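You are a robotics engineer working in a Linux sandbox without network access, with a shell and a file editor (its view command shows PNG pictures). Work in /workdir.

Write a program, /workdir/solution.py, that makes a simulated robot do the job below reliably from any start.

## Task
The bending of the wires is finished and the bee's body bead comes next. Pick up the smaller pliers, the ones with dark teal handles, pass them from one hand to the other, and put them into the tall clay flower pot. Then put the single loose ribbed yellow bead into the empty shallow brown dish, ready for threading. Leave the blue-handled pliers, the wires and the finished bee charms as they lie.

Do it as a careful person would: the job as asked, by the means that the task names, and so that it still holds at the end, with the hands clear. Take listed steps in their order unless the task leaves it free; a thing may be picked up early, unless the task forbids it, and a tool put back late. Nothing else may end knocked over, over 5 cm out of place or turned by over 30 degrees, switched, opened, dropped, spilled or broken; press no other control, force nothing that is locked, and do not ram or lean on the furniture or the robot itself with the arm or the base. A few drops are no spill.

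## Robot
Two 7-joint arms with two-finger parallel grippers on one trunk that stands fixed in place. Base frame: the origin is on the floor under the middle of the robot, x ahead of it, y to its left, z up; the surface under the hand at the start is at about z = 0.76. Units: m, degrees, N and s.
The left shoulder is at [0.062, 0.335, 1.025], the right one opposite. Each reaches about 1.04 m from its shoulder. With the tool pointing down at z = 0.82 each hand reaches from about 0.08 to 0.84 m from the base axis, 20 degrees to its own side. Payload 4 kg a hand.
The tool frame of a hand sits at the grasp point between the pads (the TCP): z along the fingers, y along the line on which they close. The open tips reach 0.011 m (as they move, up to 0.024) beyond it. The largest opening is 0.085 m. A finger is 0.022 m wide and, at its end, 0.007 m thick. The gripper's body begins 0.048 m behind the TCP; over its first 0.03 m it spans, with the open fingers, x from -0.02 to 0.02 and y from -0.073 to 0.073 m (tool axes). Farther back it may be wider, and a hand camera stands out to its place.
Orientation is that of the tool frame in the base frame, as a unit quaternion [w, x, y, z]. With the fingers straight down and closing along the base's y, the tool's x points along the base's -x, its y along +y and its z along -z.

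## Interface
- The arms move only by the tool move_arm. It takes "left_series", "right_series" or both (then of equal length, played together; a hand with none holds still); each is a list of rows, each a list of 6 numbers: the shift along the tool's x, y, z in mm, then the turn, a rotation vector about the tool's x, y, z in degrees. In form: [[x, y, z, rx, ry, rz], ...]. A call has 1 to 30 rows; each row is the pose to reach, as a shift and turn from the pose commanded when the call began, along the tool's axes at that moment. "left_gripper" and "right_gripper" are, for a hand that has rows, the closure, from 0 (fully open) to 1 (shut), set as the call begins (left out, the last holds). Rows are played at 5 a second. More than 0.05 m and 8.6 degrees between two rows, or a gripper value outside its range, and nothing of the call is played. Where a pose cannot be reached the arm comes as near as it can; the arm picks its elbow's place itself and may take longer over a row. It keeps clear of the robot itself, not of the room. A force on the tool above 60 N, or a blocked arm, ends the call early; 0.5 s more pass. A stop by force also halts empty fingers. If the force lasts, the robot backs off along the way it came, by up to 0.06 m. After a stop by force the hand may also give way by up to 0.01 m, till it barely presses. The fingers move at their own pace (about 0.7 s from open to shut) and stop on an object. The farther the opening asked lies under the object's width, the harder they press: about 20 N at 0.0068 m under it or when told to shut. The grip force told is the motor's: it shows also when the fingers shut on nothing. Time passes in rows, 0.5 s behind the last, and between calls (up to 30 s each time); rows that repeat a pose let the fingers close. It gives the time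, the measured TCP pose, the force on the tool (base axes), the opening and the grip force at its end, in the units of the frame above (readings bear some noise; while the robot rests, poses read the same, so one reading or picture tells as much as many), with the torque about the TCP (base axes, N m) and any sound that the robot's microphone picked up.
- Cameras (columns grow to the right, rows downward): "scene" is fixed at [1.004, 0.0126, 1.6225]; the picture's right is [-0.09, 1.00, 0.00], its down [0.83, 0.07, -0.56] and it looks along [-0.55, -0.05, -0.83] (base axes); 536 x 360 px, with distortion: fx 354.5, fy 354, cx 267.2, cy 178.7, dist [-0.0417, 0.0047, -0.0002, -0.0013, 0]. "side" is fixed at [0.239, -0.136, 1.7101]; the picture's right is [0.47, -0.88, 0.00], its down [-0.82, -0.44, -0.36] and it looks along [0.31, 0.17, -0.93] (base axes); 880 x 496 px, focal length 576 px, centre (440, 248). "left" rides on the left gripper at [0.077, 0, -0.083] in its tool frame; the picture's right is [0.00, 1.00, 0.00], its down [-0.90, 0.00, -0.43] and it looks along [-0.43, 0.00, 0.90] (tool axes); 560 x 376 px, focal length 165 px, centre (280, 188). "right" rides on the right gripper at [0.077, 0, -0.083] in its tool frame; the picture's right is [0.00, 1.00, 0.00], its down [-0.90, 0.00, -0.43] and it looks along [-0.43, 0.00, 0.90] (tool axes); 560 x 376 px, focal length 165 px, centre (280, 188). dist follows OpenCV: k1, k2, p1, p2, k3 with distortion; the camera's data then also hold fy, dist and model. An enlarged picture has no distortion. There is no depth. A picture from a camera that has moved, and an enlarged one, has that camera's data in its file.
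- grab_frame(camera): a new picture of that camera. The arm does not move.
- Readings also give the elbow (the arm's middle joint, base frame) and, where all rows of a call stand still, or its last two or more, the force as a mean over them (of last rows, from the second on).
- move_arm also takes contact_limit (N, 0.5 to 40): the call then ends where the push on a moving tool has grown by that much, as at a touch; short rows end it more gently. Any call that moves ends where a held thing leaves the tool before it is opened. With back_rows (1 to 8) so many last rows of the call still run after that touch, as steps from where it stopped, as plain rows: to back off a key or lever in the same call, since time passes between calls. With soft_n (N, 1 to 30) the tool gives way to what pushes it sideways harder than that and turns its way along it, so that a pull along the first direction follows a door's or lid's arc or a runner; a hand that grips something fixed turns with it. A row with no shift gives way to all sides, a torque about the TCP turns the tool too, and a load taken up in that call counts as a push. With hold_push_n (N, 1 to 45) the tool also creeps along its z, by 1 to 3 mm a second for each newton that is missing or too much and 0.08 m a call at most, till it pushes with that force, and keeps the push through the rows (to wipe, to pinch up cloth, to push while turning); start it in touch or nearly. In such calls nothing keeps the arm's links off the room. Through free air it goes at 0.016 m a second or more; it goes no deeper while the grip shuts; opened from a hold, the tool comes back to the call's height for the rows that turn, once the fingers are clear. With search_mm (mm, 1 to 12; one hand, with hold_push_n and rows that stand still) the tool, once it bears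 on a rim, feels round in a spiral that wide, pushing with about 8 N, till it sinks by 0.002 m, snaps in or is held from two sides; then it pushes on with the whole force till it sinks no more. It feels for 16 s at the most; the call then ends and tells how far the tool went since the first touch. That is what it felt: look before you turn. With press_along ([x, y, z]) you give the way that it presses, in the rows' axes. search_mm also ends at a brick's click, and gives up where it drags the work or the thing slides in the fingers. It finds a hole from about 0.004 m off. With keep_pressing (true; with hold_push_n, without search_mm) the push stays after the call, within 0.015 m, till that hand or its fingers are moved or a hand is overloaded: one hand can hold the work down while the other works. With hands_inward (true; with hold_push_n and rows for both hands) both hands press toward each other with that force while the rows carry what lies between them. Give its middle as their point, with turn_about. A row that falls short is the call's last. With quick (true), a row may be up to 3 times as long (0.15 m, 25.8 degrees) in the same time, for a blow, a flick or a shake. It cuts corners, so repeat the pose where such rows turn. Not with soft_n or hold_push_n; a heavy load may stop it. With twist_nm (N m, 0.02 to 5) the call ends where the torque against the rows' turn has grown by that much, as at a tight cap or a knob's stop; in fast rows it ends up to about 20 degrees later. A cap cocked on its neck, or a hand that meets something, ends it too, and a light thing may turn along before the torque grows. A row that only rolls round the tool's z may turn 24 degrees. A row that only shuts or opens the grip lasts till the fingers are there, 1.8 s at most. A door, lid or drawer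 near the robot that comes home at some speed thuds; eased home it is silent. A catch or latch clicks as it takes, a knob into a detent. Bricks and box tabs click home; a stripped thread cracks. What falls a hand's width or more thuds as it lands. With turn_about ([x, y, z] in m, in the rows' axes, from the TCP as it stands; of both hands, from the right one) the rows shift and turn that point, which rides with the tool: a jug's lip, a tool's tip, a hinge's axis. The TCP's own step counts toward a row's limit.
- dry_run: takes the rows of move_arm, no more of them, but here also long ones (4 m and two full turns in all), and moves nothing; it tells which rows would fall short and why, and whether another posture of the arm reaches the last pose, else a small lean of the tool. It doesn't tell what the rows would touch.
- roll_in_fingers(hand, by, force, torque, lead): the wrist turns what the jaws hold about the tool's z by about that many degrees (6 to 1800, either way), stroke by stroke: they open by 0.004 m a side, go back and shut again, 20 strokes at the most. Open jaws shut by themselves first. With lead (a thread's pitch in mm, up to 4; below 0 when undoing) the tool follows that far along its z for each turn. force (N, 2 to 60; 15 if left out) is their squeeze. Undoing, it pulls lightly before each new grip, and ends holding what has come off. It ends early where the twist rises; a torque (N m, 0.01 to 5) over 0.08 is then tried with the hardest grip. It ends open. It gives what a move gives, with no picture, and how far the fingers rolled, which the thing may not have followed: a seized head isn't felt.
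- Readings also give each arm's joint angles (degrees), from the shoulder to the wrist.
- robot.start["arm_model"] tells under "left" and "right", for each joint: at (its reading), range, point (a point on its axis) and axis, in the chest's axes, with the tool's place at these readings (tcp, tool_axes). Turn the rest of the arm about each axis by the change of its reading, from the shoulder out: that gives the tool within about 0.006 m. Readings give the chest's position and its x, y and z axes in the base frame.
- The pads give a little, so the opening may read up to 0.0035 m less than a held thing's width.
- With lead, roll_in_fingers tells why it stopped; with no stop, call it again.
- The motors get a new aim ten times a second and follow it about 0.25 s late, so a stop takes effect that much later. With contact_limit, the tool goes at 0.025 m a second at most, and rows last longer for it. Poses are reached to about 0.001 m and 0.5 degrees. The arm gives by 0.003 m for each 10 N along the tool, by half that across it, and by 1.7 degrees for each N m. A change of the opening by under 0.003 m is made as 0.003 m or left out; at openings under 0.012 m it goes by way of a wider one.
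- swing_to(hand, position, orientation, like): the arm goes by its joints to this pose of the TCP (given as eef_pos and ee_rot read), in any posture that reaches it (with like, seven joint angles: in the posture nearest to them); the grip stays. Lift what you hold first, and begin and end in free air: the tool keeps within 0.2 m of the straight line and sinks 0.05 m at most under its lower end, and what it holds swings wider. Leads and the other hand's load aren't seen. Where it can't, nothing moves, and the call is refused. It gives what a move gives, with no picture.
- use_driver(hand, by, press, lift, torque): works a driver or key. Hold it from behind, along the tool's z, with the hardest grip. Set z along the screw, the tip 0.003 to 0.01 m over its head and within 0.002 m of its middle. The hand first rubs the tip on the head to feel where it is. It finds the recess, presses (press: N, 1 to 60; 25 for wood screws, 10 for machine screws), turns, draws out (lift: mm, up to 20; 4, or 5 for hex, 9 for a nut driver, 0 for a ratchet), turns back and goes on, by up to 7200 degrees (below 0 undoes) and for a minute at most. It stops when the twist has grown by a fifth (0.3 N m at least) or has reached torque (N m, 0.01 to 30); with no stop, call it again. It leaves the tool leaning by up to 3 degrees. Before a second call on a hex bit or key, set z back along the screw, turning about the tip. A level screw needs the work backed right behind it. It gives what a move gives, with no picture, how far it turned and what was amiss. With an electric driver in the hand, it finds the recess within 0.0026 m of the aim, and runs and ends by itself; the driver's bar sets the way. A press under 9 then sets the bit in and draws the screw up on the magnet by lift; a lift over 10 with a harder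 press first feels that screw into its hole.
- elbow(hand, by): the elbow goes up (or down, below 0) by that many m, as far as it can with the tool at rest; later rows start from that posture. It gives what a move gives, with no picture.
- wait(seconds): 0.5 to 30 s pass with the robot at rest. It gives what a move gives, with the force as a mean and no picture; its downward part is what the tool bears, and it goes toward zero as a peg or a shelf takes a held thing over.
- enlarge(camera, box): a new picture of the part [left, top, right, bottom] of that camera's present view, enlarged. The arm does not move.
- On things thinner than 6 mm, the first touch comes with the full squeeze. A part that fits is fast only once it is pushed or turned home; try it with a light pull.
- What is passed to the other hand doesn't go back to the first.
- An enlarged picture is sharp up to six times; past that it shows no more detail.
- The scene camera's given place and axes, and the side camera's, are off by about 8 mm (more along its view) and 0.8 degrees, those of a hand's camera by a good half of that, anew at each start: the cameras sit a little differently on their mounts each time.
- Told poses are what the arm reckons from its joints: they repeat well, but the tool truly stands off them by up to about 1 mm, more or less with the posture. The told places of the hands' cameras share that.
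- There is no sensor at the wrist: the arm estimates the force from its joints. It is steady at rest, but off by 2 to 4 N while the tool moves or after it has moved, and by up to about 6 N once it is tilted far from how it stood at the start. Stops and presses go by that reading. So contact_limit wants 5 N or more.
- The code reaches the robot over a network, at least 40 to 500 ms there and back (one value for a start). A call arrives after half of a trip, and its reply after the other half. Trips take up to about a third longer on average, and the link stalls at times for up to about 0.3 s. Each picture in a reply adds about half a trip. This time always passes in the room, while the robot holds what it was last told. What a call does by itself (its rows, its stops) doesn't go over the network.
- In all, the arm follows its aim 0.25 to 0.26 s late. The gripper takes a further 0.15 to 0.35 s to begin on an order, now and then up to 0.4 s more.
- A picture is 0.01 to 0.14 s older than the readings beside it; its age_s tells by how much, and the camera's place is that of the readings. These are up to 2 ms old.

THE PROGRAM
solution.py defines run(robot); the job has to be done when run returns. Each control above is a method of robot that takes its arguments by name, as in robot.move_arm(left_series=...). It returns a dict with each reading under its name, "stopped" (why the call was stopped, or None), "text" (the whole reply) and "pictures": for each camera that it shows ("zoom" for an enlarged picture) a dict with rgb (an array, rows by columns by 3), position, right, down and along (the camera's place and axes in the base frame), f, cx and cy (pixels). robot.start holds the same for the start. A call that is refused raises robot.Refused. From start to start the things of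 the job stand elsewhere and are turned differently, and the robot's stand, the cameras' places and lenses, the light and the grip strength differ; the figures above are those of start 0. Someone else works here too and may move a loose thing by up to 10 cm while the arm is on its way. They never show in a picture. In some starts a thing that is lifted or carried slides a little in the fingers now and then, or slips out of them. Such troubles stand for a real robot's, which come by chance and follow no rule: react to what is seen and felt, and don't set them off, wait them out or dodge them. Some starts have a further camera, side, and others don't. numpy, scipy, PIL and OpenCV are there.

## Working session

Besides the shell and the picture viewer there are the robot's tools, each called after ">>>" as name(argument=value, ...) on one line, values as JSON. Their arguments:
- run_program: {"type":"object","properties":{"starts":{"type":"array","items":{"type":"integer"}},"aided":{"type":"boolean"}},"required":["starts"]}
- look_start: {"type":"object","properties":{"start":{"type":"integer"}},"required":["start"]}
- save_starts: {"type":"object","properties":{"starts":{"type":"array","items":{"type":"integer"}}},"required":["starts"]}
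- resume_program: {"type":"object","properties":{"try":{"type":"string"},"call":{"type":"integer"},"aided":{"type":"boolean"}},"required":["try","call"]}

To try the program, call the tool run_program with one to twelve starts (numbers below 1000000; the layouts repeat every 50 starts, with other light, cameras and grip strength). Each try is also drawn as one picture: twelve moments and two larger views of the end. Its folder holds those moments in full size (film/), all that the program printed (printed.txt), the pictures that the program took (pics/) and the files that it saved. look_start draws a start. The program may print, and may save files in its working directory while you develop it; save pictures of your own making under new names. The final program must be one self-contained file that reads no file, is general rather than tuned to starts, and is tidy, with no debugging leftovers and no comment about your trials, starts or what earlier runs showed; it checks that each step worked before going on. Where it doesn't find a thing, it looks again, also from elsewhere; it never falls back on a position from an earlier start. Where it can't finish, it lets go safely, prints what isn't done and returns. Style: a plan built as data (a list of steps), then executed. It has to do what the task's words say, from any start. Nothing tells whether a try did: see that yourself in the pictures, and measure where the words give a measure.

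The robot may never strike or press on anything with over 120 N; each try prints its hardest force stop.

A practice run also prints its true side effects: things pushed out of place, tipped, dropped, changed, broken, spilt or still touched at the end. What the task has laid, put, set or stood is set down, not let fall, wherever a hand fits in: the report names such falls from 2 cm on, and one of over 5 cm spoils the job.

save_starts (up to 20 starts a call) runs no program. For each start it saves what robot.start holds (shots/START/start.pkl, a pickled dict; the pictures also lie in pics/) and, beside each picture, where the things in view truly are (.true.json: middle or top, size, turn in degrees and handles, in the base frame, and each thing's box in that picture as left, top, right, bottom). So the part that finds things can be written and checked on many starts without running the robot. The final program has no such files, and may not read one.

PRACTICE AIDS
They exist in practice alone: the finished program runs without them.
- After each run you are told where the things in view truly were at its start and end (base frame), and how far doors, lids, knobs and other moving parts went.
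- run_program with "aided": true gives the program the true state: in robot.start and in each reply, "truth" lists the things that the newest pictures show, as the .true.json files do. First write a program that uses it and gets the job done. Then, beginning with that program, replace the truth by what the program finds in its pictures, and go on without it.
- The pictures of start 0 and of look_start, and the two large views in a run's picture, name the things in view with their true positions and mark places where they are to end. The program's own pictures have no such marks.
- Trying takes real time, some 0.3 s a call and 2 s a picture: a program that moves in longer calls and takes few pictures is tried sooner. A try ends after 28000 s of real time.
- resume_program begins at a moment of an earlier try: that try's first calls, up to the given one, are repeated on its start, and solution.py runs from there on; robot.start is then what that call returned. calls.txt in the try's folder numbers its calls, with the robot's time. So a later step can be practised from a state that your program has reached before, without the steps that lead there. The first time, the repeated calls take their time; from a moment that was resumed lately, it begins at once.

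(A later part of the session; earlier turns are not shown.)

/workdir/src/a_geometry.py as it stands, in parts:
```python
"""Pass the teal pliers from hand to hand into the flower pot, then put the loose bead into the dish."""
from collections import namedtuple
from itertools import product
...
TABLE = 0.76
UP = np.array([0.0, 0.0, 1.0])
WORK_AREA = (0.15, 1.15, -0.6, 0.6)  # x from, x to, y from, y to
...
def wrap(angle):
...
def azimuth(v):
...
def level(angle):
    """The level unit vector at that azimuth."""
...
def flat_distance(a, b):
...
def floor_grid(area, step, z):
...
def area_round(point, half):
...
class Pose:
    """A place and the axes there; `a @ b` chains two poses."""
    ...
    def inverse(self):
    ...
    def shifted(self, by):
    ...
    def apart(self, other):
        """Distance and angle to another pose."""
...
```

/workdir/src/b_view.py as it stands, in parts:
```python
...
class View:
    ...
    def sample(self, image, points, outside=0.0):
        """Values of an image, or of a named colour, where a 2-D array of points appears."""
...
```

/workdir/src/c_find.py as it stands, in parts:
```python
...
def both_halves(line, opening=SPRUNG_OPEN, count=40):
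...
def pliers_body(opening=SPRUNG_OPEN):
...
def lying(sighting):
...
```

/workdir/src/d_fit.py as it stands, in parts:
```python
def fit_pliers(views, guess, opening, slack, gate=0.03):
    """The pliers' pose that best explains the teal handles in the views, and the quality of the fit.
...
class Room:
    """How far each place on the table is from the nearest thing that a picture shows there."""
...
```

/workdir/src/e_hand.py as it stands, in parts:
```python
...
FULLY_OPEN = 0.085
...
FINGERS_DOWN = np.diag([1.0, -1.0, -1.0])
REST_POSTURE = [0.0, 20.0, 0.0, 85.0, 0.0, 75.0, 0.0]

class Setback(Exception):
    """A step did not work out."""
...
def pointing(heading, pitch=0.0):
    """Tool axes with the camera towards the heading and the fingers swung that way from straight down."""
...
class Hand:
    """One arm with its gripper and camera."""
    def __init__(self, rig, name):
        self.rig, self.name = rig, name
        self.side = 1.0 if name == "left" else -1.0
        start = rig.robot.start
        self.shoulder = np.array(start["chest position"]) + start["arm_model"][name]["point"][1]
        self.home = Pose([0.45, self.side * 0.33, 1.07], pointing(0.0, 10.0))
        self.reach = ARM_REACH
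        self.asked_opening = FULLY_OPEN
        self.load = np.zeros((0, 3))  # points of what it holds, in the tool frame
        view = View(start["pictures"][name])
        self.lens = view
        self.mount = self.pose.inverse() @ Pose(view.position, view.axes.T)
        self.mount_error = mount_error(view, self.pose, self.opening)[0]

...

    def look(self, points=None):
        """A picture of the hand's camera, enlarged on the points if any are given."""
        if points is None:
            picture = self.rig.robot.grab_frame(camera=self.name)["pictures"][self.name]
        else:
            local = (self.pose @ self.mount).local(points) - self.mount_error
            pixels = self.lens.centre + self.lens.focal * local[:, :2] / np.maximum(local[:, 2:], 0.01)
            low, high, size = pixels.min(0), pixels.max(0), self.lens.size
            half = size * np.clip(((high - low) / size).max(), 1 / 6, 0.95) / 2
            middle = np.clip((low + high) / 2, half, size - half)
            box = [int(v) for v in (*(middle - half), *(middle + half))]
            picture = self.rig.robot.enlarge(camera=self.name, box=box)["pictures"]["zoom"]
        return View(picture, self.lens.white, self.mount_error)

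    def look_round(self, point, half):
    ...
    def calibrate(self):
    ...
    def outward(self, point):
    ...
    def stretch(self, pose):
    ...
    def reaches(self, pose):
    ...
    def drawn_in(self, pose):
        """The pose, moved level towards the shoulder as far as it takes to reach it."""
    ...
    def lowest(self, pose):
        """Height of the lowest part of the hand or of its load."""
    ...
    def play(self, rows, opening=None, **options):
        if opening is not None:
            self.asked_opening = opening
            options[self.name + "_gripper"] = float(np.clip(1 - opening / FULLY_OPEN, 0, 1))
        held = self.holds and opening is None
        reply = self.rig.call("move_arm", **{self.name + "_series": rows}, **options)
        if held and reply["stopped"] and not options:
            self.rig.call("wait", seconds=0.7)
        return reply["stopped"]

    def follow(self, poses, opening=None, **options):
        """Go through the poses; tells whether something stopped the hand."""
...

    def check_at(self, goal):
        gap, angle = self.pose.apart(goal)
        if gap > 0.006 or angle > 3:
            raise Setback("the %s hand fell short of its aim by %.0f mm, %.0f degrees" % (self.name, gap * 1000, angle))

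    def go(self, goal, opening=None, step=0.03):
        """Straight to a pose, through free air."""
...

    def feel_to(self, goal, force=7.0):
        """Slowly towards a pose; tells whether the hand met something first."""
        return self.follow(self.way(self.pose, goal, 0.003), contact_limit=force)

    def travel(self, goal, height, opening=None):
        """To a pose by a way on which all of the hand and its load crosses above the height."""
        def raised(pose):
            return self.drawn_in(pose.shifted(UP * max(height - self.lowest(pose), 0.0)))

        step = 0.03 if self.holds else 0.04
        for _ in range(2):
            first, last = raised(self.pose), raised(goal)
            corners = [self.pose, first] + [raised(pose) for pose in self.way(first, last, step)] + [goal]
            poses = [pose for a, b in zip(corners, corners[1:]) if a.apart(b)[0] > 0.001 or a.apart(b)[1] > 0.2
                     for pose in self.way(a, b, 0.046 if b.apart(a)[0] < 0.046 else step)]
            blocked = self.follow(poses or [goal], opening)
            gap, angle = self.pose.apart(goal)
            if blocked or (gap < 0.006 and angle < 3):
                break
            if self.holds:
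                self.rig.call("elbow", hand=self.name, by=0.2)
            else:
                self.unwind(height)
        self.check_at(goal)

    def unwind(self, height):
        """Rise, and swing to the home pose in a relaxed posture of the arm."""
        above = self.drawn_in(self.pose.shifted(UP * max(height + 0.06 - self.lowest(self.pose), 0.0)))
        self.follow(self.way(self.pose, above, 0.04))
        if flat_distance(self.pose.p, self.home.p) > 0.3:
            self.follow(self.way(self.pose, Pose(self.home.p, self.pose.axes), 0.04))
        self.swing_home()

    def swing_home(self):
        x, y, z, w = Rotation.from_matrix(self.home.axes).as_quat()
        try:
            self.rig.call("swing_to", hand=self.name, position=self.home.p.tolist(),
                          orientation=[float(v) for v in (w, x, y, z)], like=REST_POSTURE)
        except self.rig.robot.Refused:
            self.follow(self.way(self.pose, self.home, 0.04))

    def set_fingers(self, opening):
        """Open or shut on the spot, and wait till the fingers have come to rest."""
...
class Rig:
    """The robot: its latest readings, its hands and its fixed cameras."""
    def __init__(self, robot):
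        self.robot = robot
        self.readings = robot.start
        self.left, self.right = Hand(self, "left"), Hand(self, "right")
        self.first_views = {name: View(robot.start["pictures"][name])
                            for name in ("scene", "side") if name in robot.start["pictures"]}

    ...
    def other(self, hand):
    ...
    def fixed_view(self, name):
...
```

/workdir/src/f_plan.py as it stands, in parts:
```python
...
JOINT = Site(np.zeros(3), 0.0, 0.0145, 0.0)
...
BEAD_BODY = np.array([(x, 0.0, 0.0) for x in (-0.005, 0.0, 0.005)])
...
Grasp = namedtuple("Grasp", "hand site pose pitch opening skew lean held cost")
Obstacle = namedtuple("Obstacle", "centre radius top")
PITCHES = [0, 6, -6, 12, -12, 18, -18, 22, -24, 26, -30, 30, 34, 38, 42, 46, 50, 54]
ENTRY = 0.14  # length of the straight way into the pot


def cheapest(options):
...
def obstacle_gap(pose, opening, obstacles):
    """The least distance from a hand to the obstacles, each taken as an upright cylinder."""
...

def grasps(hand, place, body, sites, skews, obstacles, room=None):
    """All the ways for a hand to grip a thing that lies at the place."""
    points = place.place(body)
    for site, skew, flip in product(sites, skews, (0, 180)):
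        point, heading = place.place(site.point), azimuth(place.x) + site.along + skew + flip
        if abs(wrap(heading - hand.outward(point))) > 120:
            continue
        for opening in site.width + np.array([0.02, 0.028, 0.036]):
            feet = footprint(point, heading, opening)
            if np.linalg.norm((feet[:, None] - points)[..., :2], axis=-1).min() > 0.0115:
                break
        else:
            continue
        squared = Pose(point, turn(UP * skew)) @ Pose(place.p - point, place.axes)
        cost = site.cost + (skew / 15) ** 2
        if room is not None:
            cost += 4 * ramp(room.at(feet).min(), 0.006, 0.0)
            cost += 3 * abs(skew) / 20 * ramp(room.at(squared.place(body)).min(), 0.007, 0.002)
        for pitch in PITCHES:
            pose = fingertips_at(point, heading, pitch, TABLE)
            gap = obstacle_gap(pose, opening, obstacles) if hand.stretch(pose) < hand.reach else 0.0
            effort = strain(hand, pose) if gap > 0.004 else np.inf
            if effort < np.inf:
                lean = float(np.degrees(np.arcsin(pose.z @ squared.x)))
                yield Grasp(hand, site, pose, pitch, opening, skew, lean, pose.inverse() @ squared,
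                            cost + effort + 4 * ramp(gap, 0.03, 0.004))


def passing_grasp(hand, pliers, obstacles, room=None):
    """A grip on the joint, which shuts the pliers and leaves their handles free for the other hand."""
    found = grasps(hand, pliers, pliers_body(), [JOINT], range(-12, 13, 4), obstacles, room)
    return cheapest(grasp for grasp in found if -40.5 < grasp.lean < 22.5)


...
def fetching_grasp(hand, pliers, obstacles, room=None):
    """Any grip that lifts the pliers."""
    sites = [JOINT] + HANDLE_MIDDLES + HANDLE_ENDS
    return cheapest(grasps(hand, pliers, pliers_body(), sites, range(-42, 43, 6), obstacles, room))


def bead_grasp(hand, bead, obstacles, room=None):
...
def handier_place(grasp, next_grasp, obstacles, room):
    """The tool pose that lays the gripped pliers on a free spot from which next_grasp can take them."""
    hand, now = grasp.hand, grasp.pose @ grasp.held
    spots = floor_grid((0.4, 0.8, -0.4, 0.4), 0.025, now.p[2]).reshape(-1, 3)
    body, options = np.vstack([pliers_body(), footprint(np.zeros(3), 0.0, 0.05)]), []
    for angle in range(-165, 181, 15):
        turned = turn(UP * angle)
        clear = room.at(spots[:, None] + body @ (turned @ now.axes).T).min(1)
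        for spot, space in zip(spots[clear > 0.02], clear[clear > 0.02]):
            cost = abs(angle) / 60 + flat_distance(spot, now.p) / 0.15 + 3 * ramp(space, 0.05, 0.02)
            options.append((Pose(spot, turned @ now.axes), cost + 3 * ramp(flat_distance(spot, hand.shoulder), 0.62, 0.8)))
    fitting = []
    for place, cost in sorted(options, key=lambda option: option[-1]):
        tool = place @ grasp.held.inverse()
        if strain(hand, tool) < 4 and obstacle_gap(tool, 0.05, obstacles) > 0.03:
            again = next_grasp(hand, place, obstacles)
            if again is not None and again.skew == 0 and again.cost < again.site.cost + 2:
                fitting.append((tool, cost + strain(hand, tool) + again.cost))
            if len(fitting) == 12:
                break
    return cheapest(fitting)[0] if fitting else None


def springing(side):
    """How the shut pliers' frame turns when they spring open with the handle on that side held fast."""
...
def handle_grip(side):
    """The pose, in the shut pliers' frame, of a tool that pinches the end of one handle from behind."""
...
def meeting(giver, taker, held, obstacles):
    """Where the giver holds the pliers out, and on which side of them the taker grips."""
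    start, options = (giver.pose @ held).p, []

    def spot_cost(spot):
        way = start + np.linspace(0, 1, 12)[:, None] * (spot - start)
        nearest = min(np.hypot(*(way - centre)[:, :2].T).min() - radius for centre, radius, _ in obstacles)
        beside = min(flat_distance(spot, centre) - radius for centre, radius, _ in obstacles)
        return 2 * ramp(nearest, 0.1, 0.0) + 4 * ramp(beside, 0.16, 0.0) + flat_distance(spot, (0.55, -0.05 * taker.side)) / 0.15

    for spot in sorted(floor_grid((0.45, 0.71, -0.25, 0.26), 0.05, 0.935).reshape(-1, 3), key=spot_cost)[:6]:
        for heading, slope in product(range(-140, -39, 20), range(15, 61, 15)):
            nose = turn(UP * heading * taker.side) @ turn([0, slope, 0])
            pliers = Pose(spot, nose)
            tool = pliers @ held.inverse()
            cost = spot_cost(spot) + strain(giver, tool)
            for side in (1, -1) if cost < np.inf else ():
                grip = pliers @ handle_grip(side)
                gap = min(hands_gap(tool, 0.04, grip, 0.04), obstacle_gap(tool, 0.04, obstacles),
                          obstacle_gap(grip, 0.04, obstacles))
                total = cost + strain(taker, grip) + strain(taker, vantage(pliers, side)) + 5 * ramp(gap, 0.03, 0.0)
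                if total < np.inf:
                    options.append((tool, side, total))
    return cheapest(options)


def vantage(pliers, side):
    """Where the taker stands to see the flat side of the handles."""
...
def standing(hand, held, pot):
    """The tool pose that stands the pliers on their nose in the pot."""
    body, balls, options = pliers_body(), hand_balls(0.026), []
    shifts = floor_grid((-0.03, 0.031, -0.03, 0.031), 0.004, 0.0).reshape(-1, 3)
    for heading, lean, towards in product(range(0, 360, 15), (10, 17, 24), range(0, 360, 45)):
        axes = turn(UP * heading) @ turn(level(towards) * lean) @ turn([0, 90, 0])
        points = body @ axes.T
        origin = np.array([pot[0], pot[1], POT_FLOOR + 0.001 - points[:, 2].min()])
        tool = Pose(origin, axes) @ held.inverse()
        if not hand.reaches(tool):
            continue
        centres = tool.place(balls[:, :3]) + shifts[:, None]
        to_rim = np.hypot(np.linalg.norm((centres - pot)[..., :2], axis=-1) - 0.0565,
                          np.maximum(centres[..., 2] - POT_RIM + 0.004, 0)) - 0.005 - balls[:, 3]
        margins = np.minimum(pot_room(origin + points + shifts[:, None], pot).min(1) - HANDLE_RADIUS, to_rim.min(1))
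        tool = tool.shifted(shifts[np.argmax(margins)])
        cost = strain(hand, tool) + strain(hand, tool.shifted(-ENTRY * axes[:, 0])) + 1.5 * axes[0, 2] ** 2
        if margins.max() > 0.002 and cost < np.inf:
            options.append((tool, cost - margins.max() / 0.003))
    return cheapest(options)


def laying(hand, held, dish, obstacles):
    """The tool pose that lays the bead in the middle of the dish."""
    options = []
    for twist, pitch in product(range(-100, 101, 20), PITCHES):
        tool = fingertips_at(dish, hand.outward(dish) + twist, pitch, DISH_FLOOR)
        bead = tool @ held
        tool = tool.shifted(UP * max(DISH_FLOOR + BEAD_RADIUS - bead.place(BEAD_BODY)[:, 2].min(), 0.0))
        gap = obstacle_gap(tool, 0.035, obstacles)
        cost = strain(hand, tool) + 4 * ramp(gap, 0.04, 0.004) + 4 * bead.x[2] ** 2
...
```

```bash
cd /workdir; python3 - <<'EOF'
import re
p='src/f_plan.py'; s=open(p).read()
s=s.replace('''Obstacle = namedtuple("Obstacle", "centre radius top")
''','''Obstacle = namedtuple("Obstacle", "centre radius top")
# What a grip has to mind: obstacles, the room on the table (or None), and tool poses that did not work.
Setting = namedtuple("Setting", "obstacles room failed")
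''')
s=s.replace('def grasps(hand, place, body, sites, skews, obstacles, room=None):','def grasps(hand, place, body, sites, skews, setting):')
s=s.replace('''    points = place.place(body)
    for site, skew''','''    points, (obstacles, room, failed) = place.place(body), setting
    for site, skew''')
s=s.replace('''                lean = float(np.degrees(np.arcsin(pose.z @ squared.x)))
''','''                effort += sum(3.0 for gone, angle in map(pose.apart, failed) if gone < 0.012 and angle < 15)
                lean = float(np.degrees(np.arcsin(pose.z @ squared.x)))
''')
s=s.replace('obstacles, room=None)','setting)').replace(', obstacles, room)\n',', setting)\n').replace(', obstacles, room))\n',', setting))\n')
s=s.replace('again = next_grasp(hand, place, obstacles)','again = next_grasp(hand, place, Setting(obstacles, None, ()))')
s=s.replace('(0.45, 0.71, -0.25, 0.26)','(0.45, 0.71, -0.2, 0.21)')
s=s.replace('''def laying(hand''','''def lookout(hand, point, axes=None):
    """A pose above all things with the fingers pointing at the point; as upright as may be if no axes are given."""
    for axes in [pointing(hand.outward(point), pitch) for pitch in range(0, 41, 5)] if axes is None else [axes]:
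        pose = Pose(point + axes[:, 2] * (CRUISE + 0.035 - point[2]) / axes[2, 2], axes)
        if hand.stretch(pose) < 0.7:
            break
    return hand.drawn_in(pose)


def laying(hand''')
s=s.replace('''        if margins.max() > 0.002 and''','''        cost += hand.pose.apart(tool)[1] / 40
        if margins.max() > 0.002 and''')
open(p,'w').write(s)

p='src/e_hand.py'; s=open(p).read()
s=s.replace('self.side * 0.33, 1.07]','self.side * 0.42, 1.07]')
s=s.replace('REST_POSTURE = [','CRUISE = POT_RIM + 0.04  # hands and loads cross the table above this height\nREST_POSTURE = [')
s=s.replace('''        held = self.holds and opening is None
        reply = self.rig.call("move_arm", **{self.name + "_series": rows}, **options)
        if held and reply["stopped"] and not options:
''','''        held = self.holds and opening is None
        reply = self.rig.call("move_arm", **{self.name + "_series": rows}, **options)
        if held and reply["stopped"]:
''')
a=s.index('    def feel_to'); b=s.index('    def swing_home')
s=s[:a]+'''    def feel_to(self, goal, force=7.0):
        """Slowly towards a pose; tells whether the hand met something first."""
        return self.follow(self.way(self.pose, goal, 0.004), contact_limit=force)

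    def raised(self, pose):
        return self.drawn_in(pose.shifted(UP * max(CRUISE - self.lowest(pose), 0.0)))

    def rise(self):
        if self.lowest(self.pose) < CRUISE - 0.01:
            self.follow(self.way(self.pose, self.raised(self.pose), 0.03))

    def back_off(self, distance):
        self.follow(self.way(self.pose, self.pose.shifted(-distance * self.pose.z), 0.025))

    def travel(self, goal, opening=None):
        """Up, across and down to a pose."""
        step = 0.03 if self.holds else 0.04
        if opening is not None:
            self.rise()
        for _ in range(2):
            first, last = self.raised(self.pose), self.raised(goal)
            poses = self.way(self.pose, first, step) + [self.raised(pose) for pose in self.way(first, last, step)]
            blocked = self.follow(poses + self.way(last, goal, 0.025), opening)
            if blocked or self.is_at(goal):
                break
            if self.holds:
                self.rig.call("elbow", hand=self.name, by=0.2)
            else:
                self.unwind()
        self.check_at(goal)

    def park(self):
        if not self.is_at(self.home):
            self.rise()
            self.follow(self.way(self.pose, self.home, 0.04), FULLY_OPEN)
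        if not self.is_at(self.home):
            self.swing_home()

    def unwind(self):
        """Swing to the home pose in a relaxed posture of the arm."""
        self.rise()
        self.follow(self.way(self.pose, self.home, 0.04))
        self.swing_home()

'''+s[b:]
s=s.replace('''    def check_at(self, goal):
        gap, angle = self.pose.apart(goal)
        if gap > 0.006 or angle > 3:
            raise Setback("the %s hand fell short of its aim by %.0f mm, %.0f degrees" % (self.name, gap * 1000, angle))
''','''    def is_at(self, goal):
        gap, angle = self.pose.apart(goal)
        return gap < 0.007 and angle < 3

    def check_at(self, goal):
        if not self.is_at(goal):
            if self.stretch(goal) > self.reach - 0.01:
                self.reach -= 0.006
            raise Setback("the %s hand fell short of its aim by %.0f mm" % (self.name, self.pose.apart(goal)[0] * 1000))
''')
s=s.replace('''    def look(self, points=None):
        """A picture of the hand's camera, enlarged on the points if any are given."""
        if points is None:
            picture = self.rig.robot.grab_frame(camera=self.name)["pictures"][self.name]
        else:
            local = (self.pose @ self.mount).local(points) - self.mount_error
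            pixels = self.lens.centre + self.lens.focal * local[:, :2] / np.maximum(local[:, 2:], 0.01)
''','''    def pixels(self, points):
        local = (self.pose @ self.mount).local(points) - self.mount_error
        return self.lens.centre + self.lens.focal * local[..., :2] / np.maximum(local[..., 2:], 0.01)

    def sees(self, point):
        """The point is in the part of the picture that the fingers leave free."""
        column, row = self.pixels(point) / self.lens.size
        return 0.03 < column < 0.97 and 0.03 < row < 0.62

    def look(self, points=None):
        """A picture of the hand's camera, enlarged on the points if any are given."""
        if points is None:
            picture = self.rig.robot.grab_frame(camera=self.name)["pictures"][self.name]
        else:
            pixels = self.pixels(points)
''')
s=s.replace('''        self.left, self.right = Hand(self, "left"), Hand(self, "right")
''','''        self.hands = self.left, self.right = Hand(self, "left"), Hand(self, "right")
''')
open(p,'w').write(s)
EOF
cat > src/g_job.py <<'EOF'
# ----------------------------------------------------------------------------- the job

# A thing of the job: how it is found, and the score from which a sighting counts.
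Thing = namedtuple("Thing", "name find sure")
PLIERS = Thing("teal pliers", find_pliers, 0.45)
BEAD = Thing("loose bead", find_bead, 0.45)
FLOWER_POT = Thing("flower pot", find_pot, 0.42)
BROWN_DISH = Thing("brown dish", find_dish, 0.52)
SEARCH_SPOTS = [(0.75, -0.18), (0.5, -0.2), (0.75, 0.18), (0.5, 0.2), (0.95, -0.15), (0.7, -0.42), (0.32, -0.1)]


def coloured_area(view, colour, centre, radius):
    """How much of a level disc shows that colour (square metres)."""
    grid = floor_grid(area_round(centre, radius), 0.001, centre[2])
    return float(((view.sample(colour, grid) > 0.4) & (np.linalg.norm(grid - centre, axis=-1) < radius)).sum()) * 1e-6


class Job:
    """What is known and what has been done; the public methods are the steps of the plan."""

    def __init__(self, robot):
        self.rig = Rig(robot)
        self.seen = {}  # thing: its latest sighting
        self.mistaken = defaultdict(list)  # thing: places where a closer look did not find it
        self.failed_grips = []
        self.table_view = None
        self.taker = None  # the hand that the pliers were passed to
        self.carrier = self.carried = self.held = None  # a hand, what it holds, and that thing's pose in it
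        self.released = set()  # things that have left a hand
        self.put_away = set()

    # Finding

    def _note(self, thing, views):
        """Keep the sighting that the views agree on most; the earlier views are the more exact."""
        found = [[s for s in thing.find(view, WORK_AREA) if s.score > thing.sure] for view in views]

        def votes(seen):
            support = sum(max([s.score for s in others if flat_distance(s.p, seen.p) < 0.06], default=0)
                          for others in found)
            return support / 3 ** sum(flat_distance(p, seen.p) < 0.05 for p in self.mistaken[thing])

        best = max((s for some in found for s in some), key=votes, default=None)
        if best is not None and votes(best) > thing.sure:
            self.seen[thing] = next(s for some in found for s in some if flat_distance(s.p, best.p) < 0.06)
        trace("note", thing.name, [[(s.p[:2].round(3), round(s.score, 2)) for s in some] for some in found])  # dev
        return thing in self.seen

    def _where(self, thing):
        """The thing's last known place; if there is none, it is searched for from one place after another."""
        if thing in self.seen:
            return self.seen[thing].p
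        free = [hand for hand in self.rig.hands if hand is not self.carrier]
        for hand in free:
            hand.park()
        if self._note(thing, [self.rig.fixed_view(name) for name in self.rig.first_views]):
            return self.seen[thing].p
        for x, y in SEARCH_SPOTS:
            spot = np.array([x, y, TABLE])
            hand = self._nearest(self.rig.hands if self.carrier is None else [self.carrier], spot)
            self.rig.other(hand).park()
            hand.travel(lookout(hand, spot - 0.05 * level(hand.outward(spot)) * 0).shifted(UP * 0.04 * 0))
            if self._note(thing, [hand.look()]):
                return self.seen[thing].p
        self.mistaken[thing].clear()
        raise Setback("the %s could not be found" % thing.name)

    @staticmethod
    def _nearest(hands, point):
        return min(hands, key=lambda hand: flat_distance(hand.shoulder, point))

    def _spot(self, thing, view, near):
        """The thing as a close view shows it round a place, or None."""
        found = [s for s in thing.find(view, area_round(near, 0.19)) if s.score > 0.8 * thing.sure]
        trace("spot", thing.name, [(s.p[:2].round(3), round(s.heading), round(s.score, 2)) for s in found])  # dev
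        for seen in sorted(found, key=lambda s: flat_distance(s.p, near) - s.score):
            if thing is not PLIERS:
                trace_truth(thing.name, lying(seen))  # dev
                return seen
            pose, quality = fit_pliers([view], lying(seen), SPRUNG_OPEN, [0.01, 0.01, 0.0005, 0.5, 0.5, 10])
            trace_truth(thing.name, pose, quality)  # dev
            if quality > 0.6:
                return Sighting(pose.p, azimuth(pose.x), quality)
        return None

    def _measure(self, thing, insist=True):
        """The place of the pot or the dish from a new picture of the nearest hand that has it in view."""
        for _ in range(2):
            near = self._where(thing)
            for hand in sorted(self.rig.hands, key=lambda hand: np.linalg.norm(hand.pose.p - near)):
                if hand.sees(near + UP * 0.04):
                    seen = self._spot(thing, hand.look_round(near + UP * 0.04, 0.17), near)
                    if seen is not None:
                        self.seen[thing] = seen
                        return seen.p
            if not insist:
                return near
            del self.seen[thing]
        return self._where(thing)

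    def _obstacles(self):
        pot_top = POT_RIM + (0.028 if PLIERS in self.put_away else 0.0)
        return [Obstacle(self._where(FLOWER_POT), 0.062, pot_top), Obstacle(self._where(BROWN_DISH), 0.05, TABLE + 0.021)]

    def _lies_in(self, thing, hand):
        """Look from above whether the pliers are in the pot, or the bead in the dish."""
        vessel, colour, height, radius, least = ((FLOWER_POT, "teal", POT_RIM, 0.058, 6e-5) if thing is PLIERS else
                                                 (BROWN_DISH, "yellow", DISH_FLOOR + BEAD_RADIUS, 0.044, 6e-5))
        self.rig.other(hand).park()
        centre = self._where(vessel)
        hand.travel(hand.drawn_in(lookout(hand, centre).shifted(UP * (height - DISH_FLOOR) / 2)), FULLY_OPEN)
        view = hand.look_round(centre + UP * 0.04, 0.15)
        self.seen[vessel] = self._spot(vessel, view, centre) or self.seen[vessel]
        area = coloured_area(view, colour, self.seen[vessel].p + UP * (height - TABLE), radius)
        trace("lies in", thing.name, area)  # dev
        if area > least:
            self.put_away.add(thing)
        self.released.discard(thing)
        return thing in self.put_away

    # Handling

    def _inspect(self, thing, hands):
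        """Look at a lying thing from close by; gives its pose and the room round it."""
        for _ in range(3):
            near = self._where(thing)
            hand = self._nearest(hands, near)
            self.rig.other(hand).park()
            hand.travel(lookout(hand, near), FULLY_OPEN)
            view = hand.look_round(near, 0.17)
            seen = self._spot(thing, view, near)
            if seen is None:
                self.mistaken[thing].append(self.seen.pop(thing).p)
                continue
            self.seen[thing] = seen
            if flat_distance(seen.p, near) < 0.06:
                body = lying(seen).place(pliers_body() if thing is PLIERS else BEAD_BODY)
                return lying(seen), Room(view, area_round(seen.p, 0.15), body, 0.0115, hidden_is_free=True)
        raise Setback("a close look did not find the %s" % thing.name)

    def _grip(self, thing, place, grasp):
        """Take a lying thing, after a last look from just above it."""
        hand, point = grasp.hand, place.place(grasp.site.point)
        trace("grasp", hand.name, grasp.site, grasp.pitch, grasp.opening, grasp.skew, grasp.lean, grasp.cost)  # dev
        self.rig.other(hand).park()
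        spare = max(obstacle_gap(grasp.pose, grasp.opening, self._obstacles()[:1]) - 0.02, 0.0)
        hand.travel(grasp.pose.shifted(UP * 0.04), min(grasp.opening + 2 * spare, FULLY_OPEN))
        seen = self._spot(thing, hand.look_round(place.p, 0.11 if thing is PLIERS else 0.06), place.p)
        goal = grasp.pose
        if seen is not None:
            self.seen[thing], shift = seen, (lying(seen).place(grasp.site.point) - point) * [1, 1, 0]
            if np.linalg.norm(shift) > 0.012 or abs(lying(seen).x @ place.x) < (0.98 if thing is PLIERS else 0.85):
                raise Setback("the %s did not stay in place" % thing.name)
            goal = goal.shifted(shift)
        elif not any(flat_distance(p, place.p) < 0.008 for p in self.mistaken[thing]):
            self.mistaken[thing].append(place.p)
            raise Setback("the %s did not show under the hand" % thing.name)
        hand.follow([goal.shifted(UP * 0.022)] * 4, grasp.opening)
        self.failed_grips.append(goal)
        if hand.feel_to(goal):
            if hand.pose.p[2] > goal.p[2] + 0.004:
                raise Setback("the fingers met something beside the %s" % thing.name)
            hand.go(hand.pose.shifted(UP * 0.0015))
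        hand.set_fingers(0.0)
        trace("gripped", hand.opening, (hand.pose.p - goal.p).round(4))  # dev
        if not hand.holds or (grasp.site is JOINT and abs(hand.opening - JOINT.width) > 0.005):
            raise Setback("the fingers did not close on the %s as they should" % thing.name)
        self.failed_grips.pop()
        self.mistaken[thing].clear()
        self._take_on(hand, thing, grasp.held)

    def _take_on(self, hand, thing, held):
        self.carrier, self.carried, self.held = hand, thing, held
        hand.load = held.place(pliers_body() if thing is PLIERS else BEAD_BODY)

    def _let_go(self, opening):
        """Open the carrying hand; from now on the thing's place has to be seen anew."""
        hand, thing = self.carrier, self.carried
        self.carrier = self.carried = None
        self.seen.pop(thing, None)
        self.released.add(thing)
        hand.set_fingers(opening)

    def _carry(self, goal):
        """Bring the load to a pose by a way that does not cross the pot."""
        hand, pot = self.carrier, self._where(FLOWER_POT)
        way = hand.way(hand.raised(hand.pose), hand.raised(goal), 0.02)
        nearest = min(way, key=lambda pose: flat_distance(pose.p, pot))
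        if flat_distance(nearest.p, pot) < min(0.1, flat_distance(way[0].p, pot), flat_distance(goal.p, pot)) - 0.005:
            aside = level(azimuth(goal.p - hand.pose.p) + 90)
            sides = [Pose([*(pot + side * 0.14 * aside)[:2], nearest.p[2]], nearest.axes) for side in (1, -1)]
            sides = [hand.raised(pose) for pose in sides if hand.reaches(pose)]
            if sides:
                hand.travel(min(sides, key=lambda pose: flat_distance(pose.p, nearest.p)))
        hand.travel(goal)

    def _lower(self, goal, tolerance, what):
        """Set the load down at a pose; it has to come within the tolerance of it."""
        hand, start = self.carrier, self.carrier.pose
        touched = hand.feel_to(goal)
        trace("lowered", touched, (hand.pose.p - goal.p).round(4))  # dev
        if hand.pose.apart(goal)[0] > tolerance:
            hand.go(start)
            raise Setback("something is in the way of the %s" % what)
        if touched:
            hand.follow([hand.pose.shifted(UP * 0.001)])

    def _lay_handier(self, grasp, next_grasp):
        """Lay the gripped pliers on a free spot from which they can be gripped as needed."""
        hand = grasp.hand
        room = Room(self.table_view, (0.3, 0.9, -0.5, 0.5), (grasp.pose @ grasp.held).place(pliers_body()), 0.015)
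        tool = handier_place(grasp._replace(pose=hand.pose), next_grasp, self._obstacles(), room)
        if tool is None:
            self._let_go(grasp.opening)
            self.table_view = None
            raise Setback("no free spot was found for turning the pliers")
        self._carry(tool.shifted(UP * 0.03))
        self._lower(tool, 0.008, PLIERS.name)
        place = hand.pose @ grasp.held
        self._let_go(grasp.opening)
        self.seen[PLIERS] = Sighting(place.p, azimuth(place.x), 1.0)
        self.released.discard(PLIERS)

    def _refit(self, views, opening, slack):
        """Bring the carried pliers' pose in the hand up to date with what the views show."""
        pose, quality = fit_pliers(views, self.carrier.pose @ self.held, opening, slack)
        trace_truth("held pliers", pose, quality, opening)  # dev
        if quality < 0.6:
            return False
        self._take_on(self.carrier, PLIERS, self.carrier.pose.inverse() @ pose)
        return True

    def _take_over(self, giver, taker, side):
        """The taker looks at the held-out pliers, pinches one handle, and the giver lets go."""
        def pliers():
            return giver.pose @ self.held

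        def look(hand):
            return hand.look(pliers().place(both_halves(HANDLE_LINE) * [1.4, 1.6, 1] + [0.015, 0, 0]))

        views = [look(taker)] + ([look(giver)] if giver.sees(pliers().place([-0.05, 0, 0])) else [])
        self._refit(views, 0.0, [0.008, 0.004, 0.006, 8, 20, 8])
        taker.go((pliers() @ handle_grip(side)).shifted(-0.06 * pliers().x))
        last = [look(taker)]
        slack = [0.005, 0.003, 0.005, 6, 12, 4]
        if not (self._refit(views + last, 0.0, slack) or self._refit(last, 0.0, slack)):
            raise Setback("the handles were not clearly seen in the giving hand")
        grip = pliers() @ handle_grip(side)
        taker.follow(taker.way(taker.pose, grip.shifted(-0.04 * grip.z), 0.005), 0.04)
        taker.feel_to(grip)
        taker.check_at(grip)
        taker.set_fingers(0.0)
        trace("taken", taker.opening, giver.opening)  # dev
        if not (taker.holds and taker.opening < 0.014):
            taker.set_fingers(0.04)
            raise Setback("the %s hand missed the handle" % taker.name)
        self._take_on(taker, PLIERS, taker.pose.inverse() @ pliers() @ springing(side))
        self.taker = taker
        giver.set_fingers(0.043)

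    # Steps

    def survey(self):
        for hand in self.rig.hands:
            if hand.opening > 0.08:
                hand.calibrate()
        if not self.seen:
            for thing in (PLIERS, BEAD, FLOWER_POT, BROWN_DISH):
                self._note(thing, self.rig.first_views.values())
            for hand in self.rig.hands:
                hand.swing_home()
        self.park()
        self._measure(FLOWER_POT)
        self._measure(BROWN_DISH)
        hand = self.taker or self._giver()
        self.table_view = hand.look_round(np.array([0.58, 0.15 * hand.side, TABLE]), 0.3)

    def _giver(self):
        def cost(hand):
            return (flat_distance(hand.shoulder, self._where(PLIERS))
                    + 3 * max(flat_distance(self.rig.other(hand).shoulder, self._where(FLOWER_POT)) - 0.7, 0))
        return min(self.rig.hands, key=cost)

    def pick_pliers(self):
        if self.taker and PLIERS in self.released and self._lies_in(PLIERS, self.taker):
            return
        hand, wanted = (self.taker, potting_grasp) if self.taker else (self._giver(), passing_grasp)
        for _ in range(3):
            place, room = self._inspect(PLIERS, [hand])
            self._measure(FLOWER_POT, insist=False)
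            setting = Setting(self._obstacles(), room, self.failed_grips)
            direct, fetching = wanted(hand, place, setting), None
            if direct is None or direct.cost > 5:
                fetching = fetching_grasp(hand, place, setting)
            if direct is not None and (fetching is None or direct.cost < fetching.cost + 3):
                self._grip(PLIERS, place, direct)
                return
            if fetching is None:
                raise Setback("the %s hand cannot get at the pliers" % hand.name)
            self._grip(PLIERS, place, fetching)
            try:
                self._lay_handier(fetching, wanted)
            finally:
                self.fetching = self.carrier is not None
        raise Setback("the pliers do not lie so that they can be gripped well")

    def pass_pliers(self):
        giver, taker = self.carrier, self.rig.other(self.carrier)
        choice = meeting(giver, taker, self.held, self._obstacles())
        if choice is None:
            raise Setback("the hands have no place to meet")
        tool, side, _ = choice
        self._carry(tool)
        taker.travel(vantage(giver.pose @ self.held, side), FULLY_OPEN)
        try:
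            self._take_over(giver, taker, side)
        finally:
            free = self.rig.other(self.carrier)
            free.back_off(0.1)
            free.park()
        if not taker.holds:
            raise Setback("the pliers did not stay in the %s hand" % taker.name)

    def pot_pliers(self):
        hand, watcher = self.carrier, self.rig.other(self.carrier)

        def way_in(pot):
            choice = standing(hand, self.held, pot)
            if choice is None:
                raise Setback("the pliers do not go into the pot as they are held")
            axis = (choice[0] @ self.held).x
            return choice[0].shifted(-ENTRY * axis), choice[0].shifted(0.003 * axis)

        pot = self._measure(FLOWER_POT, insist=False)
        for _ in range(3):
            watcher.park()
            hand.travel(way_in(pot)[0])
            before, pot = pot, self._measure(FLOWER_POT)
            if flat_distance(before, pot) < 0.03:
                break
        watcher.travel(watcher.drawn_in(Pose(pot + [0, watcher.side * 0.3, 0.26], pointing(-watcher.side * 70, 45))))
        pliers = hand.pose @ self.held
        self._refit([watcher.look(pliers.place(pliers_body() * [1.3, 1.8, 1]))], SPRUNG_OPEN, [0.006, 0.006, 0.002, 3, 3, 15])
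        entry, bottom = way_in(self._measure(FLOWER_POT))
        hand.travel(entry)
        self._lower(bottom, 0.015, PLIERS.name)
        self._let_go(0.026)
        hand.go(hand.drawn_in(entry), step=0.015)
        if not self._lies_in(PLIERS, hand):
            raise Setback("the pliers are not seen in the pot")

    def pick_bead(self):
        if BEAD in self.released and self._lies_in(BEAD, self._nearest(self.rig.hands, self._where(BROWN_DISH))):
            return
        place, room = self._inspect(BEAD, self.rig.hands)
        self._measure(FLOWER_POT, insist=False)
        setting, options = Setting(self._obstacles(), room, self.failed_grips), []
        for hand in self.rig.hands:
            grasp = bead_grasp(hand, place, setting)
            ending = grasp and laying(hand, grasp.held, self._where(BROWN_DISH), setting.obstacles[:1])
            if ending:
                options.append((grasp, grasp.cost + ending[-1] + hand.is_at(hand.home)))
        if not options:
            raise Setback("no hand can bring the bead to the dish")
        self._grip(BEAD, place, cheapest(options)[0])

    def dish_bead(self):
        hand, dish = self.carrier, self._where(BROWN_DISH)

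        def way_in():
            choice = laying(hand, self.held, dish, self._obstacles()[:1])
            if choice is None:
                raise Setback("the %s hand cannot get into the dish" % hand.name)
            return choice[0]

        for _ in range(3):
            self._carry(lookout(hand, dish, way_in().axes))
            before, dish = dish, self._measure(BROWN_DISH)
            if flat_distance(before, dish) < 0.04:
                break
        self._measure(FLOWER_POT, insist=False)
        tool = way_in()
        hand.travel(tool.shifted(UP * 0.035))
        self._lower(tool, 0.008, BEAD.name)
        self._let_go(hand.opening + 0.012)
        hand.go(hand.pose.shifted(UP * 0.03), step=0.01)
        if not self._lies_in(BEAD, hand):
            raise Setback("the bead is not seen in the dish")

    def park(self):
        for hand in self.rig.hands:
            hand.park()

    def recover(self):
        """After a setback: note a lost load, and loosen fingers that hold nothing of use."""
        if self.carrier is not None and not self.carrier.holds:
            self._let_go(0.026)
        for hand in self.rig.hands:
            if hand is not self.carrier and hand.asked_opening == 0:
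                hand.set_fingers(max(hand.opening, 0.01) + 0.016)

    def give_up(self):
        """Set down what a hand still holds, and draw the hands back."""
        self.park()


# ----------------------------------------------------------------------------- the plan

Step = namedtuple("Step", "name action is_done tries")
PLAN = [
    Step("look the table over", Job.survey, lambda job: job.table_view is not None, 4),
    Step("pick up the teal pliers", Job.pick_pliers, lambda job: job.carried is PLIERS or PLIERS in job.put_away, 10),
    Step("pass the pliers to the other hand", Job.pass_pliers, lambda job: job.taker is not None, 6),
    Step("put the pliers into the pot", Job.pot_pliers, lambda job: PLIERS in job.put_away, 6),
    Step("pick up the loose bead", Job.pick_bead, lambda job: job.carried is BEAD or BEAD in job.put_away, 10),
    Step("put the bead into the dish", Job.dish_bead, lambda job: BEAD in job.put_away, 6),
    Step("draw the hands back", Job.park, lambda job: all(hand.is_at(hand.home) for hand in job.rig.hands), 3),
]


def run(robot):
    """Always work on the first step that is not done, so that a lost load is picked up again."""
    job, tried = Job(robot), Counter()
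    while True:
        left = [step for step in PLAN if not step.is_done(job)]
        if not left:
            print("All steps are done.")
            return
        step = left[0]
        tried[step] += 1
        if tried[step] > step.tries:
            job.give_up()
            print("Not done: " + "; ".join(step.name for step in PLAN if not step.is_done(job)))
            return
        try:
            trace("STEP", step.name)  # dev
            step.action(job)
        except (Setback, robot.Refused) as trouble:
            print("%s: %s" % (step.name, trouble))
            job.recover()
EOF
sed -i 's/^from collections import namedtuple/from collections import Counter, defaultdict, namedtuple/' src/a_geometry.py
cat > dev/hooks.py <<'EOF'


# ---- development only
import time as _time
_state = {"truth": [], "t": 0.0, "n": 0, "log": None, "pics": 4}
def trace(*a):
    if _state["log"] is None: _state["log"] = open("trace.txt", "w")
    print("[%6.1f #%d]" % (_state["t"], _state["n"]), *a, file=_state["log"], flush=True)
def _thing(name): return next((t for t in _state["truth"] if t["name"] == name), None)
def trace_truth(name, pose, quality=None, opening=SPRUNG_OPEN):
    t = _thing({"teal pliers": "round nose pliers", "held pliers": "round nose pliers", "loose bead": "ribbed bead", "flower pot": "clay plant pot", "brown dish": "bead dish"}[name])
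    msg = ""
    if t is not None:
        if "pliers" in name:
            hs = [h for h in _state["truth"] if h["name"] == "pliers handle" and h["shut_open"][1] < 25]
            if hs:
                h = hs[0]; ax = np.array(h["axis"]) @ pose.axes
                msg = "hinge %s handle %s half %s axis %s now %s" % ((pose.local(h["pivot"]) * 1000).round(0), (pose.local(t["handles"][0]) * 1000).round(0), (pose.local(h["centre"]) * 1000).round(0), ax.round(2), h["now"])
        else:
            msg = "err %s" % ((pose.p - t["centre"])[:2] * 1000).round(1)
            if "bead" in name: msg += " dyaw %.0f" % (wrap(2 * (azimuth(pose.x) - t["yaw"])) / 2)
    trace("   ", name, pose.p.round(4), round(azimuth(pose.x)), quality, msg)
class _Spy:
    def __init__(self, robot): self._r = robot; self.start = robot.start; self.Refused = robot.Refused
    def __getattr__(self, name):
        def call(**kw):
            try: r = getattr(self._r, name)(**kw)
            except self.Refused as e:
                trace("REFUSED", name, e); raise
            _state["n"] += 1; _state["t"] = r.get("t", _state["t"])
            if r.get("pictures"): _state["truth"] = r.get("truth") or []
            if "left_eef_pos" in r:
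                h = kw.get("hand") or ("left" if "left_series" in kw else "right")
                extra = [l for l in r["text"].split("\n") if not l.startswith(("left_", "right_", "chest", "t:")) and "joints allow" not in l]
                trace("  .", name, h, len(kw.get(h + "_series", [])), r[h + "_eef_pos"], "o", r[h + "_opening"], "F", r[h + "_contact_force"], [round(j) for j in r[h + "_joint angles"]], extra or "")
            else: trace("  .", name, kw)
            return r
        return call
_run = run
def run(robot):
    import builtins
    global print
    def print(*a, **k):
        builtins.print(*a, **k)
        if "file" not in k: trace("PRINT", *a)
    _run(_Spy(robot))
    builtins.print("t=%.0f calls=%d" % (_state["t"], _state["n"]))
EOF
cat > dev/build.py <<'EOF'
import glob,sys
final=len(sys.argv)>1 and sys.argv[1]=='final'
text=''.join(open(f).read() for f in sorted(glob.glob('/workdir/src/*.py')))
if final: text=''.join(l for l in text.splitlines(True) if not l.rstrip().endswith('# dev'))
else: text+=open('/workdir/dev/hooks.py').read()
open('/workdir/solution.py','w').write(text); compile(text,'solution.py','exec'); print(len(text.splitlines()),'lines')
EOF
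python3 - <<'EOF'
p='/workdir/src/g_job.py'; s=open(p).read()
s=s.replace("hand.travel(lookout(hand, spot - 0.05 * level(hand.outward(spot)) * 0).shifted(UP * 0.04 * 0))","hand.travel(lookout(hand, spot))")
s=s.replace('''            try:
                self._lay_handier(fetching, wanted)
            finally:
                self.fetching = self.carrier is not None
''','''            self._lay_handier(fetching, wanted)
''')
open(p,'w').write(s)
EOF
python3 dev/build.py
```

```text
1432 lines
```

>>> run_program(starts=[0], aided=true)

```text
start 0: the program ran to its end; ended at 152 s after 61 calls; force stops 0; side effects: none; picture: runs/008_start0/film.png
truly, at the start (base frame, m): round nose pliers middle [0.714, -0.126, 0.764], turned -131.0 degrees; clay plant pot middle [0.56, 0.066, 0.816], turned 176.0 degrees; ribbed bead middle [0.81, -0.057, 0.766], turned -143.0 degrees; bead dish middle [0.51, -0.166, 0.771], turned 108.0 degrees
truly, at the end (base frame, m): round nose pliers middle [0.555, 0.081, 0.823], turned -88.0 degrees; clay plant pot middle [0.56, 0.066, 0.816], turned 176.0 degrees; ribbed bead middle [0.51, -0.168, 0.77], turned -161.0 degrees; bead dish middle [0.51, -0.166, 0.771], turned 108.0 degrees; rubber stamp middle [0.555, -0.572, 0.799], turned -10.0 degrees; order card middle [0.45, -0.568, 0.76], turned -2.0 degrees; ink pad middle [0.525, -0.685, 0.768], turned -90.0 degrees; pair of wings middle [0.686, 0.574, 0.765], turned -87.0 degrees; bee charm middle [0.726, -0.469, 0.765], turned -42.0 degrees; wing dish middle [0.705, 0.575, 0.771], turned -90.0 degrees; pair of wings middle [0.705, 0.577, 0.765], turned -94.0 degrees; bee charm middle [0.719, -0.327, 0.765], turned -55.0 degrees; pliers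 handle middle [0.584, 0.075, 0.835], turned to 22.6 degrees (shut 0.0, open 23.0); pair of wings middle [0.724, 0.575, 0.765], turned -84.0 degrees
truly, parts that move: pliers handle turns from 0 (shut) to 23 (open) degrees: 22.6 at the start, 22.6 to 22.6 on the way, 22.6 at the end; pliers handle turns from 0 (shut) to 34 (open) degrees: 0 at the start, 0 to 0 on the way, 0 at the end; stock drawer slides from 0 (shut) to 320 (open) mm: 0 at the start, 0 to 0 on the way, 0 at the end; pliers handle turns from 0 (shut) to 23 (open) degrees: -0 at the start, -0 to -0 on the way, -0 at the end; pliers handle turns from 0 (shut) to 23 (open) degrees: -0 at the start, -0 to -0 on the way, -0 at the end; pliers handle turns from 0 (shut) to 23 (open) degrees: 22.6 at the start, 22.6 to 22.6 on the way, 22.6 at the end; pliers handle turns from 0 (shut) to 23 (open) degrees: 22.6 at the start, 22.6 to 22.6 on the way, 22.6 at the end; pliers handle turns from 0 (shut) to 23 (open) degrees: 22.6 at the start, 22.6 to 22.6 on the way, 22.6 at the end
All steps are done.
t=151 calls=61
```

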